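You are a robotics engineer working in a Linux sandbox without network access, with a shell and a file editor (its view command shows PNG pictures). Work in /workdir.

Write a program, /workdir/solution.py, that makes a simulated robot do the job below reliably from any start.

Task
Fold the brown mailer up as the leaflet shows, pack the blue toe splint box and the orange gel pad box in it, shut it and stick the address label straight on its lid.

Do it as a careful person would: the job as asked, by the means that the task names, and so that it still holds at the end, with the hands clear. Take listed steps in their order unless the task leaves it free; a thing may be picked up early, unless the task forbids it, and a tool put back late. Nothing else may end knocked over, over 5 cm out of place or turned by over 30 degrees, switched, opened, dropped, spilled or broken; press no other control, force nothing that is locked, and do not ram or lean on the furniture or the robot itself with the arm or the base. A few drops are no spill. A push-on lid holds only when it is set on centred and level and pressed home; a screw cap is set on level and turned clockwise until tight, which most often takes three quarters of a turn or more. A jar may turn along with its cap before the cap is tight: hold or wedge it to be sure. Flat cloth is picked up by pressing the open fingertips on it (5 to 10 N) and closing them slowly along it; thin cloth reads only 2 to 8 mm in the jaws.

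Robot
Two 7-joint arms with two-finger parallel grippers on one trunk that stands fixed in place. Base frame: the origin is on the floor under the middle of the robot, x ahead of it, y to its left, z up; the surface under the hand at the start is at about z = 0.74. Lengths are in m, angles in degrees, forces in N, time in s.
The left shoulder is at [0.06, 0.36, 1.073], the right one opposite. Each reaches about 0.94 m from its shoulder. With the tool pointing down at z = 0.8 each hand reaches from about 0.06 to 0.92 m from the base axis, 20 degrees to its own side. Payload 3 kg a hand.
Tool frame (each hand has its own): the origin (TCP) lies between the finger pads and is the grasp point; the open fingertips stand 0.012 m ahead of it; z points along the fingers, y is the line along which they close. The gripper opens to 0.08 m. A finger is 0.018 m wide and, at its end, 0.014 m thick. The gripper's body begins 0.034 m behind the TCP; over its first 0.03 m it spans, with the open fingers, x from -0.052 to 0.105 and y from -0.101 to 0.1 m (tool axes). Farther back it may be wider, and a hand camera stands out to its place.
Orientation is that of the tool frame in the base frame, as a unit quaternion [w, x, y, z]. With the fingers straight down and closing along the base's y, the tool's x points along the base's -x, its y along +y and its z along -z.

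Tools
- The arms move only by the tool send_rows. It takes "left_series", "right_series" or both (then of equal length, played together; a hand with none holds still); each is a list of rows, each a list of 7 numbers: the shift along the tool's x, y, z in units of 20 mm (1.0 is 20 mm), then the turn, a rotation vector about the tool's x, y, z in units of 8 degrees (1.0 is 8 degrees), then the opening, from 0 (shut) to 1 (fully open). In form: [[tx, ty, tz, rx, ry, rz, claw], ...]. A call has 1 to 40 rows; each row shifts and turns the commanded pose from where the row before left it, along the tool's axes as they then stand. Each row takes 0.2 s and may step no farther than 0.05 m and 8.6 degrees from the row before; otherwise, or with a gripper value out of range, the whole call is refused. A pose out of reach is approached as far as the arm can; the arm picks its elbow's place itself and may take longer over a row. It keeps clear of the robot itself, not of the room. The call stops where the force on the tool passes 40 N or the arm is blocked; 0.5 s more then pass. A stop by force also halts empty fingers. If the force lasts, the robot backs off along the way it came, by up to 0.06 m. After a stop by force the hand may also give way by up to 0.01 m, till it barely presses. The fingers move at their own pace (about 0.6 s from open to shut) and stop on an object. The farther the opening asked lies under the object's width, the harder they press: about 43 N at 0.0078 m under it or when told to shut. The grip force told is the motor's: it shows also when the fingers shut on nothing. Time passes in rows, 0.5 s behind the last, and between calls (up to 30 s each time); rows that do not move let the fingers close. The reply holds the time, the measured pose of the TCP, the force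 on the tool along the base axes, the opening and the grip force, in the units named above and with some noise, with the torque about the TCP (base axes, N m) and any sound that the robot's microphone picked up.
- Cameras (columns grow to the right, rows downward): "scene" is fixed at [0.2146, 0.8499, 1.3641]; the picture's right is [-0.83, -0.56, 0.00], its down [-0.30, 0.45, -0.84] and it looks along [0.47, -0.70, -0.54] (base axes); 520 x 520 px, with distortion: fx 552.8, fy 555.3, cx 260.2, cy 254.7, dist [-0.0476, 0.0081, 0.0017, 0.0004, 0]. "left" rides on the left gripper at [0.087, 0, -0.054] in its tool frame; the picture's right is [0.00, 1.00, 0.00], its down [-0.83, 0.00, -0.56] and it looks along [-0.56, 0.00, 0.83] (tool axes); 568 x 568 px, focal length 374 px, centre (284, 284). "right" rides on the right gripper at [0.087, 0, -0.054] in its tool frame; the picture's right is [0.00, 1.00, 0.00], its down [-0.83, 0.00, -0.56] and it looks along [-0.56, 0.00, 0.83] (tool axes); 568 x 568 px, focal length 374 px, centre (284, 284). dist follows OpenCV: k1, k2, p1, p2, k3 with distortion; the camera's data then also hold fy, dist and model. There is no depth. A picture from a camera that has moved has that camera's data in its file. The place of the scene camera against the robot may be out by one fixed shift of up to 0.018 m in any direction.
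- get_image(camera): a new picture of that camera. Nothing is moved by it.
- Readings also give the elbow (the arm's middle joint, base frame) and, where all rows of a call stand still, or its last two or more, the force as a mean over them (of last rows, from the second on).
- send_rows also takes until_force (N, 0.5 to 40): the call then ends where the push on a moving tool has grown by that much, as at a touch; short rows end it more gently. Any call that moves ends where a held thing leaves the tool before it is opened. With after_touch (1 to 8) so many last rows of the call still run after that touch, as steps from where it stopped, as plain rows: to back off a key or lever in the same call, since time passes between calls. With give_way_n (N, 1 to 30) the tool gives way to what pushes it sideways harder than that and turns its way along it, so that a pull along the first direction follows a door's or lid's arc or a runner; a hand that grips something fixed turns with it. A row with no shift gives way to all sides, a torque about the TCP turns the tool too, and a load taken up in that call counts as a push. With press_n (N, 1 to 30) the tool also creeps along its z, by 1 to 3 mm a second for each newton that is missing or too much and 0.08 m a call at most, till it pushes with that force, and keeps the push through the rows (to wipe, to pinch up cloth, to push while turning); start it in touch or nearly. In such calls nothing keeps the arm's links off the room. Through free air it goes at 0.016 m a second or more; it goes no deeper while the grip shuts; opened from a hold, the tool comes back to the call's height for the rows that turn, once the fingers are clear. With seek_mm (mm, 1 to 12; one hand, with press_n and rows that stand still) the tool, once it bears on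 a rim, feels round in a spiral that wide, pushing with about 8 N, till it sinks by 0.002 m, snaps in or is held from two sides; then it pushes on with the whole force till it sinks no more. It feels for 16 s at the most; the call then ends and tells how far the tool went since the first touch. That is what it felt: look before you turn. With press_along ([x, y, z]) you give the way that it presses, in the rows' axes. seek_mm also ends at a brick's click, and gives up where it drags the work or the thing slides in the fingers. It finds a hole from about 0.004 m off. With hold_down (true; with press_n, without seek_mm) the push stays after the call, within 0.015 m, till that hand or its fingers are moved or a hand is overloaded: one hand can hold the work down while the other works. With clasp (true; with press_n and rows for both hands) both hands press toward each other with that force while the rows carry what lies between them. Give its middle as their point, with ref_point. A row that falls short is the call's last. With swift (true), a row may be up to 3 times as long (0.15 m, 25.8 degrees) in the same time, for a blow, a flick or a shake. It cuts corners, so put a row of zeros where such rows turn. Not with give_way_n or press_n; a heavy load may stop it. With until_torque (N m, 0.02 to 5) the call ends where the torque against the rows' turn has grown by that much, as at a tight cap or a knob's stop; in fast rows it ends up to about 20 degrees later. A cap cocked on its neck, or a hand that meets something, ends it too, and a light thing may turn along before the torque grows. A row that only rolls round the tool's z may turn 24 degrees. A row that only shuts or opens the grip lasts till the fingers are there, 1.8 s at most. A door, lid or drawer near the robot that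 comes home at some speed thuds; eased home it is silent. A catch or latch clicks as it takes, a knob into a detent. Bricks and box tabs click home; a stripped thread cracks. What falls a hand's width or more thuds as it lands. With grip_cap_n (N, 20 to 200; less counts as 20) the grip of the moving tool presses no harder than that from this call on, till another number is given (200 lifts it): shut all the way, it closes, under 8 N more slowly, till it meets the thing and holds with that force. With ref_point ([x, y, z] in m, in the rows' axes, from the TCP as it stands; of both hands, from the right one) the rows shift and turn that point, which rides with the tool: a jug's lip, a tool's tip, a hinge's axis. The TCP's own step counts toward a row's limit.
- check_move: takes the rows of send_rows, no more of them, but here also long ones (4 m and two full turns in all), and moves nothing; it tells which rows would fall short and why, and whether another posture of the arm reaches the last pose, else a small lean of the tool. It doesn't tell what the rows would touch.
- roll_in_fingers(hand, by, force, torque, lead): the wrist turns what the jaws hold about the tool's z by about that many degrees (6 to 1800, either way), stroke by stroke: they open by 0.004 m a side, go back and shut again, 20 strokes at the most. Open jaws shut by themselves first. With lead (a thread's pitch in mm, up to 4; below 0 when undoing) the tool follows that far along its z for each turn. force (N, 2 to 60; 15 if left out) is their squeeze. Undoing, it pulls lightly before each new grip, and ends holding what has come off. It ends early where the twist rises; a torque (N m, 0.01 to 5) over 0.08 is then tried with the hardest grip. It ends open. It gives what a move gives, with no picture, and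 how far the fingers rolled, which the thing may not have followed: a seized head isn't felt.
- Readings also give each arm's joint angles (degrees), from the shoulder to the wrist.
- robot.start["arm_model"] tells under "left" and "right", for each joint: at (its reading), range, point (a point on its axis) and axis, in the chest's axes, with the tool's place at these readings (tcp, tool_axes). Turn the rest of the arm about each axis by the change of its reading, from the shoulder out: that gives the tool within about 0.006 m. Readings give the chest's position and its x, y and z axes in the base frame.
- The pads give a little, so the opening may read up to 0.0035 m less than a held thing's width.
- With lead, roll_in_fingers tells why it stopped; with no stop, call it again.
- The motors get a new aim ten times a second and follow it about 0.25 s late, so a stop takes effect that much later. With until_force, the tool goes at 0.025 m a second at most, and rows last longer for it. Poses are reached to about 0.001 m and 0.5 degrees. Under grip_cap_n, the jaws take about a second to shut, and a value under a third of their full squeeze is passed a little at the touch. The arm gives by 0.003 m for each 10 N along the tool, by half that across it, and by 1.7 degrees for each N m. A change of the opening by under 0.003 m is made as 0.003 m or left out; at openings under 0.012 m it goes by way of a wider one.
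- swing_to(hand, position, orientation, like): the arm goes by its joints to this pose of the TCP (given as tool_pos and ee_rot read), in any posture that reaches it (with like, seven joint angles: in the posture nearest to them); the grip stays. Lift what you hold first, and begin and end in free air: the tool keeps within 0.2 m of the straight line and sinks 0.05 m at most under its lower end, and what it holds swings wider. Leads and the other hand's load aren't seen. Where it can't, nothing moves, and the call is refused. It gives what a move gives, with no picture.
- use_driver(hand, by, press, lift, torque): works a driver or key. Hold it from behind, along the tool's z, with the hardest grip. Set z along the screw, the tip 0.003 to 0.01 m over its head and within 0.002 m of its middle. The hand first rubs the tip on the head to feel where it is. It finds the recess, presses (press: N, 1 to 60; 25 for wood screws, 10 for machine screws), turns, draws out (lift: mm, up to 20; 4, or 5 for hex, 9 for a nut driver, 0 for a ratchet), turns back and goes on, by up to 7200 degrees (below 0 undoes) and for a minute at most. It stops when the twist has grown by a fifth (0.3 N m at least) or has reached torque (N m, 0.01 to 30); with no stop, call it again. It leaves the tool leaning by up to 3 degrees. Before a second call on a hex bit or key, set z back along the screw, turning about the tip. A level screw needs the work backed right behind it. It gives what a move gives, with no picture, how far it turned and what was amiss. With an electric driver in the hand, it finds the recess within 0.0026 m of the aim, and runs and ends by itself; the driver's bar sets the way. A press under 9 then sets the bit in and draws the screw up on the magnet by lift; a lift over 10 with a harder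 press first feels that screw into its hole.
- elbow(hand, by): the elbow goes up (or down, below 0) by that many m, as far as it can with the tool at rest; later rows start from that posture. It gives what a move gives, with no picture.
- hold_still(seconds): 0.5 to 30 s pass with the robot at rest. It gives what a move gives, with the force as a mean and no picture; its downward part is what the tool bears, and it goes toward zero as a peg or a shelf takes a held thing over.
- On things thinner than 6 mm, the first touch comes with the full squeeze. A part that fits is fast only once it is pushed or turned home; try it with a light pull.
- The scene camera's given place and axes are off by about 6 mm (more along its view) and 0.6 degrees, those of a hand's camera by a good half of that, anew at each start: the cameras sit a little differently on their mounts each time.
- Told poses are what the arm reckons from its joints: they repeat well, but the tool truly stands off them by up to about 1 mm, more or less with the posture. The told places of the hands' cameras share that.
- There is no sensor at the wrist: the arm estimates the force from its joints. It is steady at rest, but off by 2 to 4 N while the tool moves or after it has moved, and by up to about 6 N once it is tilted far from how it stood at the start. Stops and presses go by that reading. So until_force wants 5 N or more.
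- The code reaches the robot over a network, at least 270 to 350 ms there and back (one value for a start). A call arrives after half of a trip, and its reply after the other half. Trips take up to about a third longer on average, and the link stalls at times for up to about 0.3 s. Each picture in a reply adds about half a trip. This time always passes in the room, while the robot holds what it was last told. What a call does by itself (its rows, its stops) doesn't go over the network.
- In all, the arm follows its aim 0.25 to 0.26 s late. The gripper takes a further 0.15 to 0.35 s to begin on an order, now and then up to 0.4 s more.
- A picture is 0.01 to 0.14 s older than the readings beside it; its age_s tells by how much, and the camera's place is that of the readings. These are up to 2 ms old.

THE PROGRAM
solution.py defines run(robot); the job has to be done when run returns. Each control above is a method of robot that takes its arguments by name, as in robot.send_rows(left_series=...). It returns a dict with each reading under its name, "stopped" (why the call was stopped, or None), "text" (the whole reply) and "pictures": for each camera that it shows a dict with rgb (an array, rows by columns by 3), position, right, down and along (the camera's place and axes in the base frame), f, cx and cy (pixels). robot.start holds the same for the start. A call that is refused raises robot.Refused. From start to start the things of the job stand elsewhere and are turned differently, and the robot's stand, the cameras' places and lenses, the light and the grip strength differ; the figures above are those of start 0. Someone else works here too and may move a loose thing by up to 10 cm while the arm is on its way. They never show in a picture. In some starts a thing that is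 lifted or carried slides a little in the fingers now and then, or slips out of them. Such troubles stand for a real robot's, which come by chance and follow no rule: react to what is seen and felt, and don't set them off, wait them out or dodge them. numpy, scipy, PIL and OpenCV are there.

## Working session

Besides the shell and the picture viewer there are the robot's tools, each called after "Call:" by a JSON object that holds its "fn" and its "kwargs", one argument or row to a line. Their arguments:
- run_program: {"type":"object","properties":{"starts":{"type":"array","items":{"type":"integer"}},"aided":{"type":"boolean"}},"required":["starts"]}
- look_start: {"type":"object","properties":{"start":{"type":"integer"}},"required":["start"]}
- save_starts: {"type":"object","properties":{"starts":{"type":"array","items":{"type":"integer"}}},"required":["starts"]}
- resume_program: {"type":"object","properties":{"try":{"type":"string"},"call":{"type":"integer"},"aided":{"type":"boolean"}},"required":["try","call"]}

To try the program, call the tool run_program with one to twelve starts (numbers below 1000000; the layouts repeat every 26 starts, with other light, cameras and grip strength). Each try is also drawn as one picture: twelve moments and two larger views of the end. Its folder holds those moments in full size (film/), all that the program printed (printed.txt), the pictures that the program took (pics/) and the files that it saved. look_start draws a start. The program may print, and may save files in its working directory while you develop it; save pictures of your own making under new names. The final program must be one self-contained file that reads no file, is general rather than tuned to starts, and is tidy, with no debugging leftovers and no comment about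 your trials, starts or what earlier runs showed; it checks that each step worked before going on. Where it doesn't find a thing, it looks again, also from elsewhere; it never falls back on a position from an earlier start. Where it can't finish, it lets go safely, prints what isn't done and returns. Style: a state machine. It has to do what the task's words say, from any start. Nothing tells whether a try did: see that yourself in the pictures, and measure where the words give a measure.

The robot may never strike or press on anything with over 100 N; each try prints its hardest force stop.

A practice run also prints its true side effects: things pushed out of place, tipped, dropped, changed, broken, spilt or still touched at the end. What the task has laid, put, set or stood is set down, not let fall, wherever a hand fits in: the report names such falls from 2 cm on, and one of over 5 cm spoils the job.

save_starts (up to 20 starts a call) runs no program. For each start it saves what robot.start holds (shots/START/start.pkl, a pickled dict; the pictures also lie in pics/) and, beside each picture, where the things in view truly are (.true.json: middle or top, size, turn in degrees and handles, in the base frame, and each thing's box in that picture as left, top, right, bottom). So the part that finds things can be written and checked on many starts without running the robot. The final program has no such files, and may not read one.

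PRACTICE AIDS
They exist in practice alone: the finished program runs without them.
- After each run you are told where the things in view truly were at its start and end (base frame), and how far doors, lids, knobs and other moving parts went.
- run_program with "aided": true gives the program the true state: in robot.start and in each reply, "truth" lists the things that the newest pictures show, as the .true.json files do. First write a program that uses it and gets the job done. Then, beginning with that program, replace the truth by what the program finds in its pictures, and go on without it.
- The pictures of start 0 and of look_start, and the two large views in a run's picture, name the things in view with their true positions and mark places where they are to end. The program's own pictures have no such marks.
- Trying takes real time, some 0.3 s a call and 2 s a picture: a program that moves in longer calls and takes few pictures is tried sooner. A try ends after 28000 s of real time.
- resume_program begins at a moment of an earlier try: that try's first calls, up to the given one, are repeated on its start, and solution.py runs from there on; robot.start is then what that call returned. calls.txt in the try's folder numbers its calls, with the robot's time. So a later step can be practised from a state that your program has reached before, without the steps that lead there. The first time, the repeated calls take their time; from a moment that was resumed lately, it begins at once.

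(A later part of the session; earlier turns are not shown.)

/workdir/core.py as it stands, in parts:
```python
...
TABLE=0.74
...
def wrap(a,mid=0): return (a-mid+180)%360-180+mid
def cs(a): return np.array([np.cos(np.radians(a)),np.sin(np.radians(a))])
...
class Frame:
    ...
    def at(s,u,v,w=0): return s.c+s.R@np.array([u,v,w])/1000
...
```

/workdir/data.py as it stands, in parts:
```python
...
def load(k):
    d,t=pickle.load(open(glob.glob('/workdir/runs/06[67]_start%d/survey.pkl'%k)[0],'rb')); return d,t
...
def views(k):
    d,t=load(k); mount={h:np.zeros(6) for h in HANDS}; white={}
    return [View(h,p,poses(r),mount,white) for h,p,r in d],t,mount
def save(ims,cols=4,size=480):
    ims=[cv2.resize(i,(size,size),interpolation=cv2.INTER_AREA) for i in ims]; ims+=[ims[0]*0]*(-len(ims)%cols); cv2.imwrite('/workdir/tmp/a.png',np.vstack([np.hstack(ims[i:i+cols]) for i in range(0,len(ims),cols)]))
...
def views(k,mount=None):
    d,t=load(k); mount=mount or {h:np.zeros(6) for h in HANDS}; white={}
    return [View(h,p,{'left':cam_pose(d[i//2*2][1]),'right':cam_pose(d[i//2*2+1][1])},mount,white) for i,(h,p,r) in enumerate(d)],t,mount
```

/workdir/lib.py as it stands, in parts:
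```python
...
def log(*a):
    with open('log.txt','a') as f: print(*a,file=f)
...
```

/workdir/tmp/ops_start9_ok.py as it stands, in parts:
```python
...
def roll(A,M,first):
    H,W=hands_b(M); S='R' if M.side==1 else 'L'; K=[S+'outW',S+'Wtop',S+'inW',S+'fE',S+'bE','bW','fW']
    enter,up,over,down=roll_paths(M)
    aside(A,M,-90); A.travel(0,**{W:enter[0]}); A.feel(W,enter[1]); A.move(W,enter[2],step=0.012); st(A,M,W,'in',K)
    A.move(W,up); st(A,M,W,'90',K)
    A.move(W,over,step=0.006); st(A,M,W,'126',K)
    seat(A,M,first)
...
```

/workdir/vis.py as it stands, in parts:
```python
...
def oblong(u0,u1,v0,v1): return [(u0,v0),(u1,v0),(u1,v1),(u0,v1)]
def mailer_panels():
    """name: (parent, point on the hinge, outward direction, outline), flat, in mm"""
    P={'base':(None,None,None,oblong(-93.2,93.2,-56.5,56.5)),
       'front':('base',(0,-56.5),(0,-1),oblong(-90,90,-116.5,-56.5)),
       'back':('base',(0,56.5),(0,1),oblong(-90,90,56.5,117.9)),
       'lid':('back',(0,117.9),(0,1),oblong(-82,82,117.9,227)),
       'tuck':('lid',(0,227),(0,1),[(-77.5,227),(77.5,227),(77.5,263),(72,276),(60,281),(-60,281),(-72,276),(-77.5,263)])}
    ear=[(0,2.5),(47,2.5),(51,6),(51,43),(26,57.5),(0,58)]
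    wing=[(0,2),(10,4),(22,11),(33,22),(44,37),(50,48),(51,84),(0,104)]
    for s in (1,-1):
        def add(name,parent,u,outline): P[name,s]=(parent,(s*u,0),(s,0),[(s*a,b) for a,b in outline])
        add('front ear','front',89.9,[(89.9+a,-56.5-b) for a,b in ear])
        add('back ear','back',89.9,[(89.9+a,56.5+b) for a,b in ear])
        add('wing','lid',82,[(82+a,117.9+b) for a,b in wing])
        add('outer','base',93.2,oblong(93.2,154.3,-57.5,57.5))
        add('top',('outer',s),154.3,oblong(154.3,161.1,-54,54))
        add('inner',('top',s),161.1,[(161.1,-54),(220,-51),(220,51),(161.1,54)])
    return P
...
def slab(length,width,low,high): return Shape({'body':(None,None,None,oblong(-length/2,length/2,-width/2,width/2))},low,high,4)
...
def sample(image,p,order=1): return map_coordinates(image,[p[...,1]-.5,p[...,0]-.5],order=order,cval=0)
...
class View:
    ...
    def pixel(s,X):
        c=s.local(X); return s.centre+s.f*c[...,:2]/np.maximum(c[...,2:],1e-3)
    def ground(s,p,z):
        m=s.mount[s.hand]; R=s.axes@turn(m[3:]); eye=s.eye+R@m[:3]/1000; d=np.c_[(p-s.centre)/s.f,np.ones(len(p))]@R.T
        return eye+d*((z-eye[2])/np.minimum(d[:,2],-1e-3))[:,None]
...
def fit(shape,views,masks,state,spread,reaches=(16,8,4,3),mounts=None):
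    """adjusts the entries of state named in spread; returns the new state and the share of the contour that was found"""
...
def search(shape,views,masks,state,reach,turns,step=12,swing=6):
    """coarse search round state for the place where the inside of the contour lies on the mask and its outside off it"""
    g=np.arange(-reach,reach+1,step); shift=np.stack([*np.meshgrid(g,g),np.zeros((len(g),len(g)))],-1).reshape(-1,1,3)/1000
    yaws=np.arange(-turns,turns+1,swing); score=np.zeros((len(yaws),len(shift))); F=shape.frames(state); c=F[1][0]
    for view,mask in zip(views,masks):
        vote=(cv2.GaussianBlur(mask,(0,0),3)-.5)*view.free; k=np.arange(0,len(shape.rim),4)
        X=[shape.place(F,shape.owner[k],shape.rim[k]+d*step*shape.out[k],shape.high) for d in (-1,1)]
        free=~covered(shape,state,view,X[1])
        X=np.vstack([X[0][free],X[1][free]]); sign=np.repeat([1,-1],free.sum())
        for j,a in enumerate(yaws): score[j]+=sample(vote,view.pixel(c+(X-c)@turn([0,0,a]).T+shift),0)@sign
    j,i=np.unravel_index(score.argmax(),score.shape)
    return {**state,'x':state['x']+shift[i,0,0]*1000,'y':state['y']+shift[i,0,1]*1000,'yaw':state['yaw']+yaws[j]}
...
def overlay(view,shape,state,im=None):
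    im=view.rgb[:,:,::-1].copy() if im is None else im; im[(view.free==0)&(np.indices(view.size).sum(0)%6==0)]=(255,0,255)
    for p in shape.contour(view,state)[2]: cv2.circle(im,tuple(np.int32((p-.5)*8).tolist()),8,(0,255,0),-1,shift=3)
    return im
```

View /workdir/tmp/a.png

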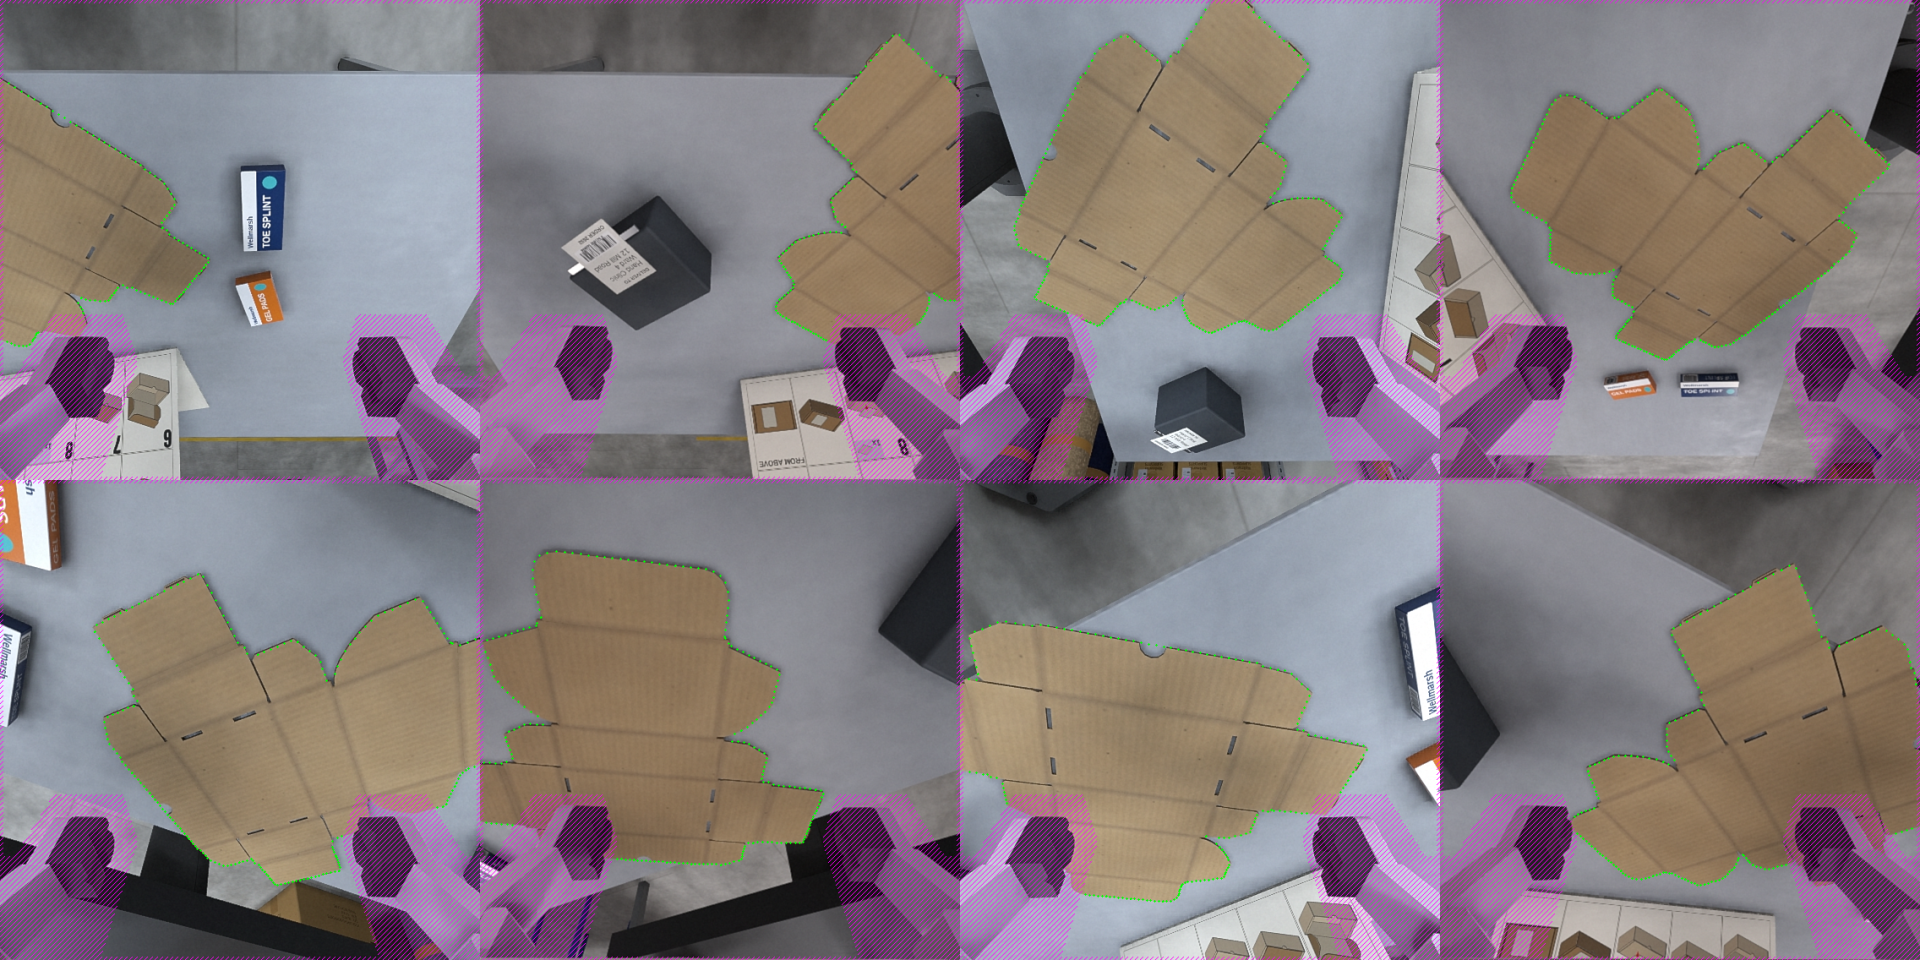

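View /workdir/tmp/b.png

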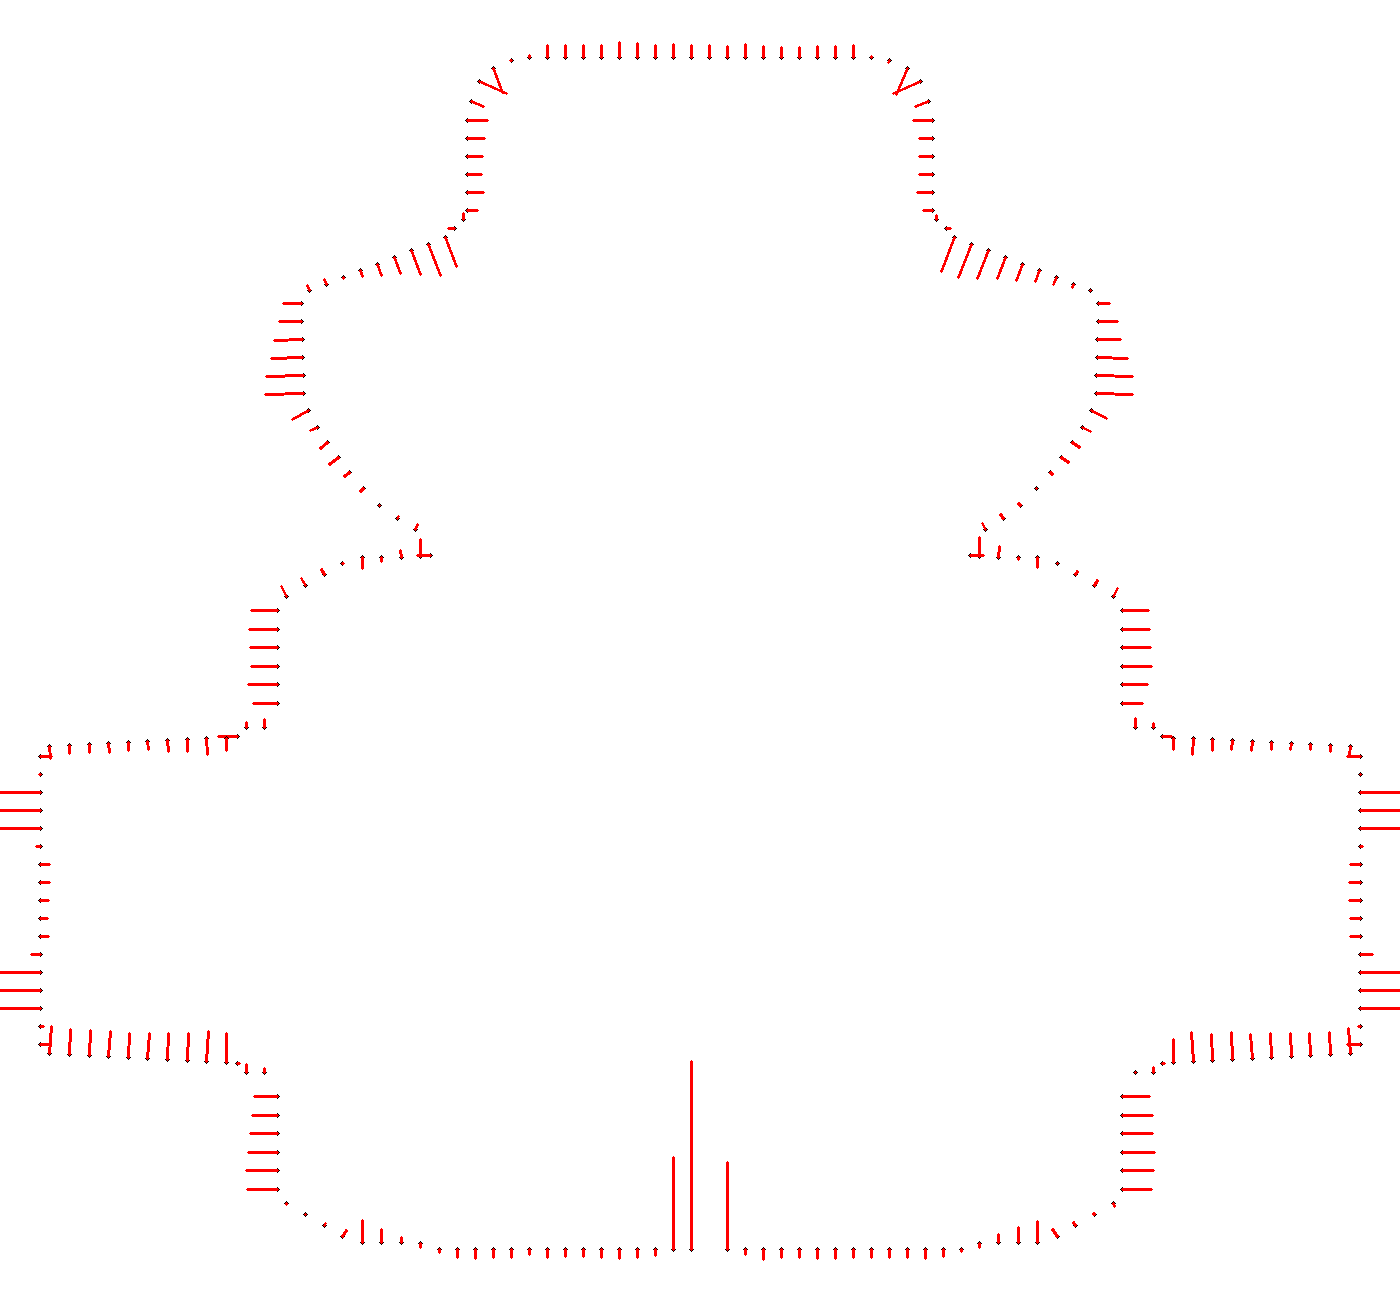

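```bash
cd /workdir && python3 - <<'EOF'
import re
s=open('vis.py').read()
s=s.replace("oblong(-90,90,-116.5,-56.5))","[(-90,-56.5),(-90,-116.6),(-11,-116.6),(0,-106),(11,-116.6),(90,-116.6),(90,-56.5)])")
s=s.replace("[(-77.5,227),(77.5,227),(77.5,263),(72,276),(60,281),(-60,281),(-72,276),(-77.5,263)]","[(-77,227),(77,227),(77,263),(71.3,275.5),(59,281.7),(-59,281.7),(-71.3,275.5),(-77,263)]")
s=s.replace("ear=[(0,2.5),(47,2.5),(51,6),(51,43),(26,57.5),(0,58)]","ear=[(0,2.5),(48,2.5),(52,6),(52,42.7),(26,57),(0,58)]")
s=s.replace("(44,37),(50,48),(51,84),(0,104)]","(44,37),(51.3,48),(51.3,84.3),(0,102.8)]")
s=s.replace("[(161.1,-54),(220,-51),(220,51),(161.1,54)]","[(161.1,-53.3),(219.7,-50.4),(221.7,-38),(221.7,-22),(219.7,-18),(219.7,18),(221.7,22),(221.7,38),(219.7,50.4),(161.1,53.3)]")
s+='''
def find_edge(views):
    """x of the table's front edge at y = 0 and its slope"""
    x=np.arange(.28,.56,.001); y=np.arange(-.4,.5,.005); slopes=np.arange(-.08,.081,.004); score=np.zeros((len(slopes),len(x)))
    for view in views:
        usable=view.free*(1-cv2.dilate(np.float32(view.warm>.08),np.ones((9,9))))
        for j,slope in enumerate(slopes):
            p=view.pixel(np.stack(np.broadcast_arrays(x[:,None]+slope*y,y,TABLE),-1)); ok=sample(usable,p,0)
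            step=[np.roll(c,-2,0)-np.roll(c,2,0) for c in (np.log(sample(view.light,p)+.05),5*sample(view.warm,p))]
            ok=np.roll(ok,2,0)*np.roll(ok,-2,0); ok[:2]=ok[-2:]=0
            score[j]+=(np.minimum(np.hypot(*step),.12)*ok).sum(1)
    j,i=np.unravel_index(score.argmax(),score.shape); find_edge.debug=score[j]
    return x[i],slopes[j]
'''
open('vis.py','w').write(s)
EOF
python3 v2.py | cut -c1-150
cat > v3.py <<'EOF'
from data import *
cal=pickle.load(open('tmp/cal.pkl','rb')); ims=[]
for k in range(13):
    V,t,mount=views(k,cal[k][1]); o=[]
    for W in (V[:2],V[2:4],V[4:6],V[6:8],V[2:6]):
        e,sl=find_edge(W); sc=find_edge.debug; i=sc.argmax(); rest=np.r_[sc[:max(0,i-8)],sc[i+8:]].max(); o.append('%.3f %+.1f (%.1f)'%(e,np.degrees(sl),sc[i]/rest))
    print(k,' | '.join(o),t.get('leaflet'))
EOF
python3 v3.py
```

```text
0 [ 1.9 -1.4 -2. ] [1.3 2.3 0.1] [0.6 0.3 0.1] q0.97 mad0.36 [-0.1  3.8  0.5  0.  -0.2  0. ] [-0.7 -1.9  5.8 -0.3  0.1 -0.2] 1.5 0.5
1 [ 4.8 -0.7  0.9] [0.1 0.6 0.1] [-0.6 -0.6 -0.1] q0.98 mad0.31 [-1.8 -3.3  7.  -0.3  0.1  0.2] [-1.9 -4.  -4.4  0.1  0.1  0.2] 1.3 0.5
2 [-2.3 -0.9  3.2] [ 0.9  1.  -0.1] [ 0.6 -0.1  0.1] q0.99 mad0.35 [-2.1 -2.3  5.7 -0.1 -0.1  0.3] [-1.7 -1.5  1.8  0.1  0.1 -0.1] 1.3 0.4
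3 [ 0.8 -1.1  0.2] [-0.9 -0.5  0.3] [-0.9  0.5 -0.1] q0.98 mad0.31 [ 0.  -0.5  8.6 -0.3  0.3  0.3] [-1.2  0.   7.6 -0.   0.1  0. ] 1.2 0.4
4 [-8.4 -0.3 -2.9] [ 1.1 -1.4  0.1] [-0.3  0.2  0.1] q0.99 mad0.21 [-2.2 -0.2  1.   0.1 -0.1 -0.1] [ 1.   0.7  4.2 -0.4  0.1  0.2] 1.3 0.4
5 [-5.9 -5.2 -0.2] [-1.3 -0.  -0.1] [ 0.1  0.2 -0.1] q0.98 mad0.20 [ 1.6 -0.5  0.6  0.   0.2  0.1] [-1.7 -0.2 -7.   0.   0.2 -0.3] 1.3 0.4
6 [1.  5.3 1.2] [-0.9  1.6 -0.2] [ 0.  -1.2 -0.3] q0.99 mad0.37 [ 1.5 -1.3 10.7 -0.1 -0.2  0.5] [-1.1 -2.5  1.5  0.3 -0.5  0.5] 1.3 0.4
7 [-2.9  1.6  2.1] [-1.6  1.6  0. ] [-0.7  0.1 -0.1] q0.99 mad0.30 [ 3.1  2.7  1.7 -0.4 -0.4  0.2] [-0.5  0.3  4.5 -0.1 -0.   0.1] 1.3 0.4
8 [ 4.2 -0.  -0.8] [-0.5  1.3  0.1] [-0.3  0.2 -0.1] q0.98 mad0.19 [-2.9  2.4  4.5  0.2 -0.1 -0. ] [-2.5 -1.4  1.9 -0.1  0.2  0.6] 1.4 0.4
9 [ 4.  -2.4 -2.8] [ 1.8 -2.4 -0.2] [ 1.3 -0.5 -0.3] q0.99 mad0.29 [ 2.1 -0.5  3.4  0.1 -0.3  0.3] [ 2.3  1.8  6.8 -0.6 -0.1  0.2] 1.4 0.5
10 [ 1.3 -7.1  0.8] [ 0.   0.2 -0.3] [-0.3  0.2 -0.2] q0.98 mad0.30 [ 0.2 -2.2  2.  -0.1 -0.2 -0.2] [-0.2 -0.1 -5.8  0.  -0.2  0.3] 1.5 0.4
11 [ 2.4 -1.1 -2.5] [ 0.7  0.9 -0.1] [ 0.3 -0.4 -0.1] q0.92 mad0.32 [-3.5  0.4 -2.3 -0.1  0.1  0.1] [ 0.1 -2.5  0.3 -0.1 -0.3  0.2] 1.5 0.4
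12 [ 3.9 -1.7  2.2] [ 1.1 -0.1 -0.1] [ 1.  -0.6 -0.2] q0.96 mad0.25 [ 0.9 -0.6  1.3 -0.2 -0.1  0.2] [ 1.3  2.3 -4.9  0.1  0.2 -0.1] 1.4 0.4
0 0.401 -0.5 (5.2) | 0.403 -0.2 (3.8) | 0.403 -0.2 (1.6) | 0.402 +0.0 (4.3) | 0.403 -0.2 (3.0) None
1 0.399 +0.0 (3.4) | 0.400 +0.2 (3.6) | 0.402 +0.0 (3.6) | 0.400 +0.2 (3.5) | 0.401 +0.0 (3.7) None
2 0.401 -0.2 (3.4) | 0.404 -0.2 (2.6) | 0.282 -0.9 (1.6) | 0.402 -0.5 (3.5) | 0.403 -0.2 (2.0) None
3 0.448 +0.0 (3.0) | 0.449 +0.0 (2.3) | 0.450 +0.0 (2.4) | 0.443 +0.0 (1.1) | 0.450 +0.0 (2.5) None
4 0.448 +0.0 (3.3) | 0.451 -0.2 (2.8) | 0.450 +0.0 (2.2) | 0.443 -0.2 (1.1) | 0.451 -0.2 (2.6) {'name': 'leaflet', 'centre': [1.036, 0.084, 0.873], 'size': [0.42, 0.193, 0.265], 'yaw': -85.0, 'tilt': 0, 'foot_top_z': [0.74, 1.005]}
5 0.398 +0.5 (3.6) | 0.402 +0.0 (2.4) | 0.282 -2.3 (2.0) | 0.399 +0.7 (2.8) | 0.401 +0.2 (2.4) None
6 0.400 +0.0 (3.7) | 0.401 +0.2 (4.5) | 0.404 +0.0 (1.9) | 0.401 +0.5 (3.5) | 0.402 +0.2 (4.3) None
7 0.401 +0.2 (4.0) | 0.401 +0.0 (3.3) | 0.400 +0.2 (3.5) | 0.402 +0.2 (3.4) | 0.401 +0.0 (3.9) None
8 0.449 +0.0 (3.9) | 0.451 +0.0 (2.9) | 0.451 +0.2 (2.8) | 0.451 +0.0 (1.1) | 0.451 +0.0 (3.4) {'name': 'leaflet', 'centre': [1.05, 0.159, 0.873], 'size': [0.42, 0.193, 0.265], 'yaw': -92.0, 'tilt': 0, 'foot_top_z': [0.74, 1.005]}
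9 0.401 +0.0 (3.7) | 0.403 +0.0 (3.3) | 0.282 -0.9 (1.2) | 0.402 +0.0 (3.8) | 0.402 +0.5 (3.1) None
10 0.449 +0.0 (2.7) | 0.451 +0.2 (2.5) | 0.282 -2.1 (2.2) | 0.443 +0.2 (1.0) | 0.451 +0.2 (2.7) None
11 0.400 +0.0 (4.0) | 0.400 +0.2 (2.3) | 0.402 +0.2 (3.7) | 0.402 +0.0 (3.5) | 0.401 +0.0 (2.7) None
12 0.402 +0.0 (4.5) | 0.402 +0.5 (3.6) | 0.403 +0.2 (2.4) | 0.403 +0.2 (4.1) | 0.403 +0.2 (4.0) None
```

```bash
cd /workdir && python3 - <<'EOF'
s=open('vis.py').read()
s=s[:s.index('def find_edge')]+'''def find_edge(views):
    """x of the table's front edge: the line across which the colour steps most"""
    x=np.arange(.3,.56,.001); y=np.arange(-.4,.5,.004); score=0
    for view in views:
        usable=view.free*(1-cv2.dilate(np.float32(view.warm>.08),np.ones((9,9))))
        p=view.pixel(np.stack(np.broadcast_arrays(x[:,None],y,TABLE),-1)); ok=sample(usable,p,0)
        step=np.hypot(*[c[4:]-c[:-4] for c in (np.log(sample(view.light,p)+.05),5*sample(view.warm,p))])
        score=score+(np.minimum(step,.12)*ok[4:]*ok[:-4]).sum(1)
    return x[2+score.argmax()]
GOODS={'blue':slab(105,48,0,18),'orange':slab(85,50,0,17)}
FEEDER=slab(118,116,0,75); LABEL=slab(60,80,75,75.2); LABEL_OUT=43
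def tint(view,name):
    if name=='blue': return np.clip(-view.warm/0.25,0,1)
    if name=='orange': return np.clip((view.warm-0.22)/0.2,0,1)
    return np.clip((0.8-view.light)/0.3,0,1)*(abs(view.warm)<0.13)
def blob(views,name,height,area):
    """middle (mm) of the patch of that tint over the table whose size is nearest to area (cm2)"""
    best=None
    for view in views:
        mask=cv2.morphologyEx(np.uint8(tint(view,name)*view.free>.7),cv2.MORPH_OPEN,np.ones((3,3)))
        for c in cv2.findContours(cv2.morphologyEx(mask,cv2.MORPH_CLOSE,np.ones((5,5))),cv2.RETR_EXTERNAL,cv2.CHAIN_APPROX_SIMPLE)[0]:
            X=cv2.convexHull(np.float32(view.ground(c[:,0]+.5,TABLE+height/1000)[:,:2])); (x,y),_,_=cv2.minAreaRect(X)
            off=abs(np.log(cv2.contourArea(X)*1e4/area+1e-9)); rank=off+np.hypot(x-view.eye[0],y-view.eye[1])
            if off<1 and .39<x<.93 and abs(y)<.68 and (best is None or rank<best[0]): best=rank,{'x':x*1000,'y':y*1000,'yaw':0}
    return best and best[1]
def frame_of(state,side=1): return Frame((state['x']/1000,state['y']/1000),state['yaw'],side)
LOOSE={'x':30,'y':30,'yaw':20}
def find_good(views,name):
    state=blob(views,name,14,42)
    if not state: return None
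    F=frame_of(state); ring=np.array([F.at(*r*cs(a)) for a in range(0,360,10) for r in (70,85)]); near=[]; masks=[]
    for view in views:
        p=view.pixel(ring); p=p[(sample(view.free,p,0)>0)&(abs(sample(view.warm,p))<.06)]
        if len(p)>12 and sample(view.free,view.pixel(F.c[None]),0)[0]:
            white=np.clip((view.light/np.median(sample(view.light,p))-1.06)/0.16,0,1)*(abs(view.warm)<.1)
            near.append(view); masks.append(cv2.morphologyEx(np.float32(np.maximum(tint(view,name),white)),cv2.MORPH_CLOSE,np.ones((5,5))))
    if not near: return None
    state,share=fit(GOODS[name],near,masks,search(GOODS[name],near,masks,state,20,90,4),LOOSE,(10,6,4))
    return {**state,'share':share} if share>0.5 else None
def find_label(views):
    state=blob(views,'dark',45,200)
    if not state: return None
    masks=[np.float32(tint(v,'dark')) for v in views]
    state,share=fit(FEEDER,views,masks,search(FEEDER,views,masks,state,32,45,8),LOOSE,(16,8)); find_label.debug=state
    def paleness(yaw):
        F=Frame(frame_of(state).c,yaw); X=np.array([F.at(u,v,75) for u in range(-20,21,5) for v in range(-50,-14,5)])
        return sum((sample(v.light*v.free,v.pixel(X))).sum() for v in views)
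    F=Frame(frame_of(state).c,max(state['yaw']+90*np.arange(4),key=paleness)); x,y,_=F.at(0,-LABEL_OUT)*1000
    masks=[cv2.morphologyEx(np.clip((v.light-.5)/.45,0,1),cv2.MORPH_CLOSE,np.ones((5,5))) for v in views]
    state,share=fit(LABEL,views,masks,{'x':x,'y':y,'yaw':wrap(F.yaw)},{'x':5,'y':5,'yaw':3},(10,5,3))
    return {**state,'share':share} if share>0.25 else None
'''
s=s.replace("k=np.arange(0,len(shape.rim),4)","k=np.arange(0,len(shape.rim),1+len(shape.rim)//200)")
open('vis.py','w').write(s)
EOF
cat > v4.py <<'EOF'
from data import *
cal=pickle.load(open('tmp/cal.pkl','rb')); ims=[]
def err(s,t,m=180): return 'NONE' if not s else '%4.1f %4.1f %4.1f q%.2f'%(s['x']-t['centre'][0]*1000,s['y']-t['centre'][1]*1000,(s['yaw']-t['yaw']+m/2)%m-m/2,s['share'])
for k in range(13):
    V,t,mount=views(k,cal[k][1]); o=['%.3f'%find_edge(V[:4])]
    for n,N,i in (('blue','blue toe splint box',10),('orange','orange gel pad box',12)):
        for W in (V[:4],[V[i]]): o.append(err(find_good(W,n),t[N]))
    print(k,' | '.join(o)); o=[]
    for W in (V[:4],[V[11]],[V[13]],[V[11],V[13]]):
        s=find_label(W); o.append(err(s,t['address label'],360))
    if s and k<12: ims.append(overlay(V[11],LABEL,s,overlay(V[11],FEEDER,find_label.debug)))
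    print('        ',' | '.join(o))
save(ims,4,420)
EOF
time python3 v4.py
```

```text
0 0.402 |  2.8 -0.1 -0.4 q0.60 | NONE | -0.9  1.4  0.3 q0.54 | -0.9  1.6  0.3 q0.58
          1.1  1.2  0.1 q0.77 |  2.2 -1.2 -0.1 q0.73 |  1.5 -0.0 -0.1 q0.56 |  1.6 -0.6  0.6 q0.64
1 0.400 | NONE | NONE | NONE | NONE
         -1.4  0.3 -0.3 q0.60 | -0.8  0.5 -0.2 q0.81 | -0.7 -0.1 -0.3 q0.60 | -0.7  0.2 -0.4 q0.72
2 0.402 | NONE | -0.2  0.5  0.6 q0.55 | NONE | -1.0  1.0  0.1 q0.53
          2.2 -0.1 -0.6 q0.74 |  2.4 -0.5 -0.3 q0.74 |  1.4  0.3 -0.3 q0.56 |  1.6 -0.1  0.2 q0.67
3 0.449 | -0.6  2.2  0.5 q0.62 | NONE | NONE | NONE
         -0.3  2.7 -0.6 q0.64 |  0.5  1.4 -0.4 q0.69 |  0.3  0.9 -0.1 q0.66 |  0.4  1.0 -0.3 q0.67
4 0.451 | NONE | -1.0  0.9 -0.4 q0.58 | NONE | NONE
         -0.8  0.2 -1.4 q0.76 |  1.0 -0.4  0.2 q0.73 |  0.4  0.2  0.4 q0.59 |  0.4  0.1  0.3 q0.72
5 0.401 |  0.5 -0.5  0.2 q0.55 |  1.4 -0.4  0.4 q0.83 | NONE | NONE
         -0.8  0.5 -0.9 q0.57 | -0.8  0.5 -0.7 q0.81 | -0.5 -0.3 -0.1 q0.67 | -0.5 -0.1 -0.3 q0.75
6 0.400 |  0.1 -0.3  0.3 q0.73 | NONE |  1.7  2.4 -0.0 q0.52 | NONE
         -1.8  2.1 -0.7 q0.54 | -1.8  1.5 -0.3 q0.70 |  0.1  1.1 -0.2 q0.57 |  0.1  1.2 -0.3 q0.55
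7 0.401 |  0.1  0.4  0.1 q0.82 | -1.8  0.8 -0.1 q0.84 | -0.6  1.1  0.2 q0.64 | -1.1  0.9 -0.0 q0.64
          1.2 -0.5  0.2 q0.78 |  1.2 -0.7  0.6 q0.71 |  0.7 -0.0  0.3 q0.56 |  0.8 -0.3  0.6 q0.64
8 0.451 | NONE | NONE | NONE | NONE
          1.2  0.0 -0.2 q0.67 |  0.3  0.7 -0.2 q0.74 |  0.1  0.6 -0.1 q0.56 |  0.2  0.6 -0.1 q0.64
9 0.402 |  3.2 -0.0 -0.4 q0.72 | NONE |  5.2 -0.5 -0.3 q0.59 |  1.1  0.5 -1.6 q0.65
         -0.3 -1.2 -0.4 q0.74 |  0.5 -0.6 -0.5 q0.70 |  0.2 -1.0 -0.2 q0.66 |  0.3 -0.9 -0.4 q0.69
10 0.452 |  0.3  0.2 -0.4 q0.83 | -1.3 -0.6 -2.0 q0.53 |  2.0  0.5 -1.6 q0.55 | NONE
         -0.0  0.3  0.4 q0.81 | -0.7 -0.1  0.4 q0.94 |  0.3  0.5  0.5 q0.64 |  0.1  0.4  0.5 q0.77
11 0.401 |  0.0 -0.8 -0.5 q0.58 |  0.4 -0.4 -0.1 q0.61 | NONE | NONE
         -0.4 -0.8  0.2 q0.66 |  0.5  0.3  0.0 q0.90 | -0.3 -0.4  0.3 q0.56 |  0.1  0.3  0.3 q0.71
12 0.403 |  2.5  0.1 -0.3 q0.55 |  2.1  1.1 -0.5 q0.55 | NONE | NONE
         -0.3 -0.3 -0.6 q0.64 |  0.8 -0.3 -0.5 q0.76 |  0.5 -0.1 -0.4 q0.64 |  0.6 -0.2 -0.4 q0.75
real	0m8.101s
user	0m8.126s
sys	0m0.184s
```

View /workdir/tmp/a.png

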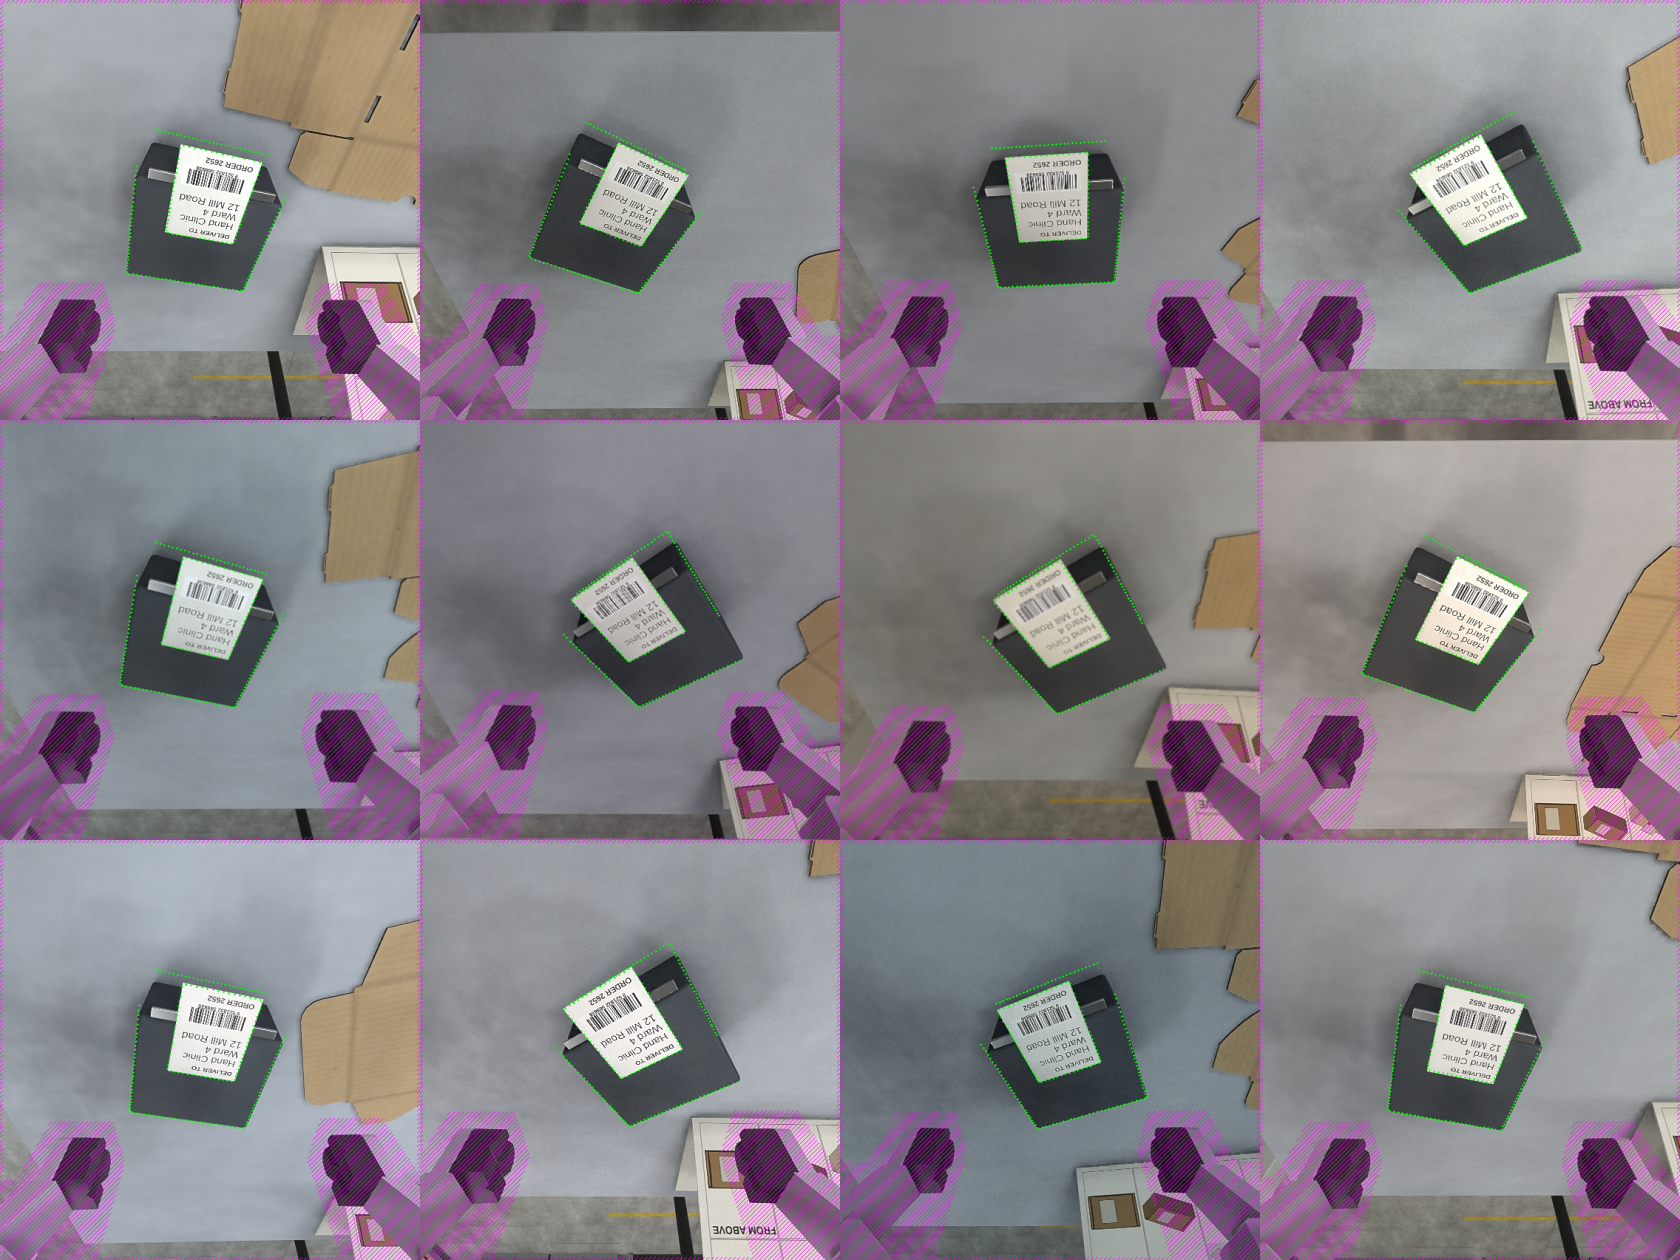

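```bash
cd /workdir && sed -i 's/    if not near: return None/    find_good.debug=masks\n    if not near: return None/' vis.py && cat > v5.py <<'EOF'
from data import *
cal=pickle.load(open('tmp/cal.pkl','rb')); ims=[]
for k in (0,1,3,6,8,12):
    V,t,mount=views(k,cal[k][1])
    for n,N,i in (('blue','blue toe splint box',10),('orange','orange gel pad box',12)):
        find_good.debug=None; find_good([V[i]],n); c=t[N]['centre']; s={'x':c[0]*1000,'y':c[1]*1000,'yaw':t[N]['yaw']}
        x,y=V[i].pixel(np.array(c)).astype(int); im=overlay(V[i],GOODS[n],s); m=np.uint8(find_good.debug[0]*255)[...,None].repeat(3,2) if find_good.debug else im*0
        ims+=[a[max(0,y-120):y+120,x-120:x+120] for a in (im,m)]
save(ims,8,240); import shutil; shutil.copy('tmp/a.png','tmp/b.png')
EOF
cp tmp/a.png tmp/c.png; python3 v5.py
```

```text
(no output)
```

View /workdir/tmp/b.png

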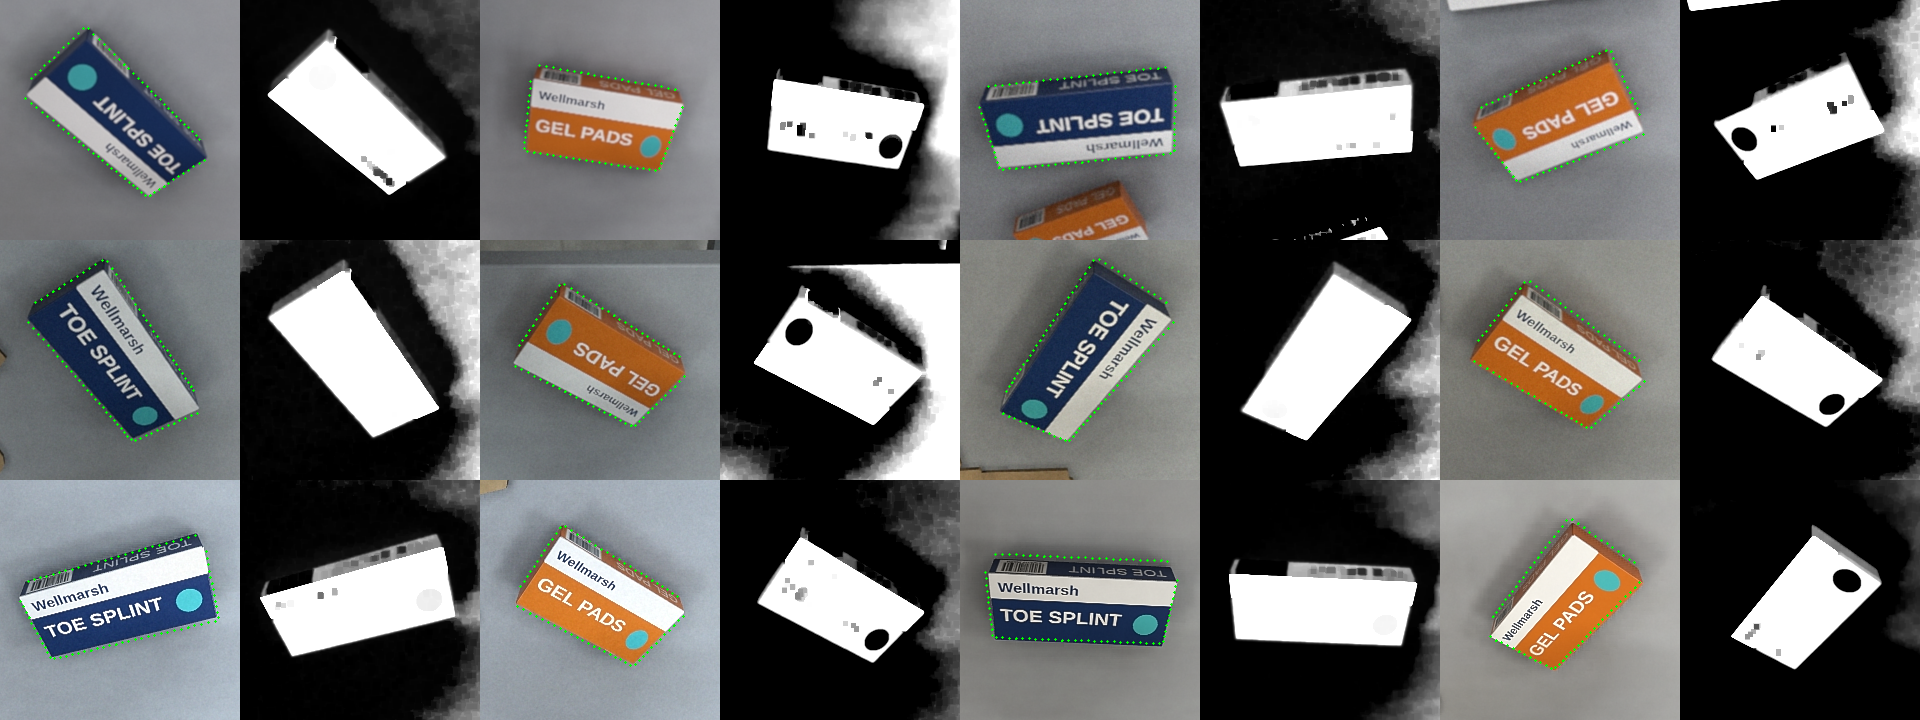

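```bash
cd /workdir && python3 - <<'EOF'
s=open('vis.py').read()
s=s.replace("slab(105,48,0,18),'orange':slab(85,50,0,17)","slab(105,48,17.9,18),'orange':slab(85,50,16.9,17)")
s=s.replace("FEEDER=slab(118,116,0,75); LABEL=slab(60,80,75,75.2); LABEL_OUT=43","FEEDER=slab(118,107,0,75); LABEL=slab(60,80,75,75.2); LABEL_OUT=48")
s=s.replace("np.clip(-view.warm/0.25,0,1)","np.clip((-view.warm-0.14)/0.14,0,1)").replace("np.clip((view.warm-0.22)/0.2,0,1)","np.clip((view.warm-0.26)/0.14,0,1)")
s=s.replace("-1.06)/0.16,0,1)*(abs(view.warm)<.1)","-1.12)/0.2,0,1)*(abs(view.warm)<.11)")
s=s.replace("""    F=Frame(frame_of(state).c,max(state['yaw']+90*np.arange(4),key=paleness)); x,y,_=F.at(0,-LABEL_OUT)*1000""","""    state,_=fit(FEEDER,views,masks,{**state,'yaw':max(state['yaw']+90*np.arange(4),key=paleness)},LOOSE,(12,6)); F=frame_of(state); x,y,_=F.at(0,-LABEL_OUT)*1000""")
s=s.replace("if share>0.5 else None","if share>0.4 else None").replace("cv2.MORPH_CLOSE,np.ones((5,5))))\n    find_good","cv2.MORPH_CLOSE,np.ones((7,7))))\n    find_good")
open('vis.py','w').write(s)
EOF
python3 v4.py
```

```text
0 0.402 |  1.5 -1.0 -0.5 q0.52 |  0.6  1.4 -0.7 q0.71 |  0.1  0.2  0.2 q0.63 | -0.2  1.6  0.5 q0.83
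          1.1  1.2  0.1 q0.76 |  2.2 -1.2 -0.1 q0.73 |  1.5 -0.0 -0.1 q0.56 |  1.6 -0.6  0.6 q0.64
1 0.400 | NONE | -0.1  1.2 -0.8 q0.45 | -0.2 -2.4  0.6 q0.74 | -1.9 -0.8 -0.2 q0.74
         -1.4  0.3 -0.3 q0.60 | -0.8  0.5 -0.2 q0.81 | -0.7 -0.1 -0.4 q0.60 | -0.7  0.2 -0.4 q0.72
2 0.402 |  0.7  0.1  0.3 q0.66 |  1.3  0.7  0.7 q0.53 | -0.8 -0.2 -0.0 q0.73 | -0.8  1.1  0.6 q0.67
          2.2 -0.1 -0.6 q0.74 |  2.4 -0.5 -0.3 q0.74 |  1.4  0.3 -0.3 q0.56 |  1.6 -0.1  0.2 q0.67
3 0.449 | -2.3  0.4 -0.1 q0.69 | -1.1  0.2  0.3 q0.82 | -0.3 -0.1  0.5 q0.89 | -1.0  0.4  0.3 q0.80
         -0.3  2.7 -0.6 q0.64 |  0.5  1.4 -0.4 q0.69 |  0.3  0.9 -0.1 q0.66 |  0.4  1.0 -0.3 q0.67
4 0.451 | -138.2 -863.1 -11.3 q0.53 |  0.5  1.1 -0.3 q0.55 | -1.2  0.6 -0.5 q0.56 | -2.0  1.3 -0.4 q0.52
         -1.0  0.1 -0.8 q0.75 |  1.0 -0.4  0.2 q0.73 |  0.4  0.2  0.4 q0.59 |  0.4  0.1  0.3 q0.72
5 0.401 |  0.9 -0.6  0.1 q0.72 |  1.4 -0.6 -0.8 q0.63 | -1.1 -1.5  0.6 q0.66 | -1.1 -0.9  0.4 q0.70
         -0.8  0.5 -0.9 q0.57 | -0.8  0.5 -0.7 q0.81 | -0.5 -0.3 -0.1 q0.67 | -0.5 -0.1 -0.3 q0.75
6 0.400 |  0.8  0.1  0.4 q0.66 |  1.1 -1.1  0.9 q0.67 | -3.4 -5.8  0.7 q0.62 |  0.2 -1.3 -0.1 q0.86
         -1.8  2.1 -0.7 q0.54 | -1.8  1.5 -0.3 q0.70 |  0.1  1.1 -0.2 q0.57 |  0.1  1.2 -0.3 q0.55
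7 0.401 | -0.8  0.6  0.2 q0.81 | -0.2  1.4  0.7 q0.76 | -0.3  1.4  0.4 q0.85 |  0.2  1.3  0.2 q0.82
          1.2 -0.5  0.2 q0.78 |  1.2 -0.7  0.6 q0.71 |  0.7 -0.0  0.3 q0.56 |  0.8 -0.3  0.6 q0.64
8 0.451 | -0.4  0.1  0.5 q0.46 | -1.1 -1.1  0.4 q0.62 | NONE | -0.6  0.5  0.1 q0.85
          1.2  0.0 -0.2 q0.67 |  0.3  0.7 -0.1 q0.74 |  0.1  0.6 -0.1 q0.56 |  0.2  0.6 -0.1 q0.64
9 0.402 |  2.2 -1.6 -0.6 q0.80 |  2.1  2.0 -0.5 q0.89 | -8.0 -4.2  0.4 q0.57 |  1.3  0.6 -0.7 q0.85
         -0.3 -1.3 -0.4 q0.74 |  0.5 -0.6 -0.5 q0.70 |  0.2 -1.0 -0.2 q0.66 |  0.3 -0.9 -0.4 q0.69
10 0.452 |  0.3  0.6 -0.3 q0.79 | -0.0  0.6 -0.9 q0.75 |  0.3 -1.0 -0.0 q0.78 |  0.2  0.4  0.2 q0.74
         -0.1  0.3  0.4 q0.81 | -0.7 -0.1  0.4 q0.94 |  0.3  0.5  0.5 q0.64 |  0.1  0.4  0.5 q0.77
11 0.401 | NONE |  1.0 -0.3 -0.1 q0.86 | -8.1 -2.4 -0.6 q0.60 | -0.4 -1.1  1.2 q0.64
         -0.5 -0.8  0.2 q0.64 |  0.5  0.3  0.1 q0.90 | -0.3 -0.4  0.3 q0.56 |  0.1  0.3  0.3 q0.71
12 0.403 |  3.3  0.8 -0.2 q0.70 |  2.7  1.5 -0.1 q0.79 | -1.0  0.6  0.1 q0.55 |  1.2  2.1 -0.6 q0.74
         -0.3 -0.3 -0.6 q0.64 |  0.8 -0.3 -0.5 q0.76 |  0.5 -0.1 -0.4 q0.64 |  0.6 -0.2 -0.4 q0.75
```

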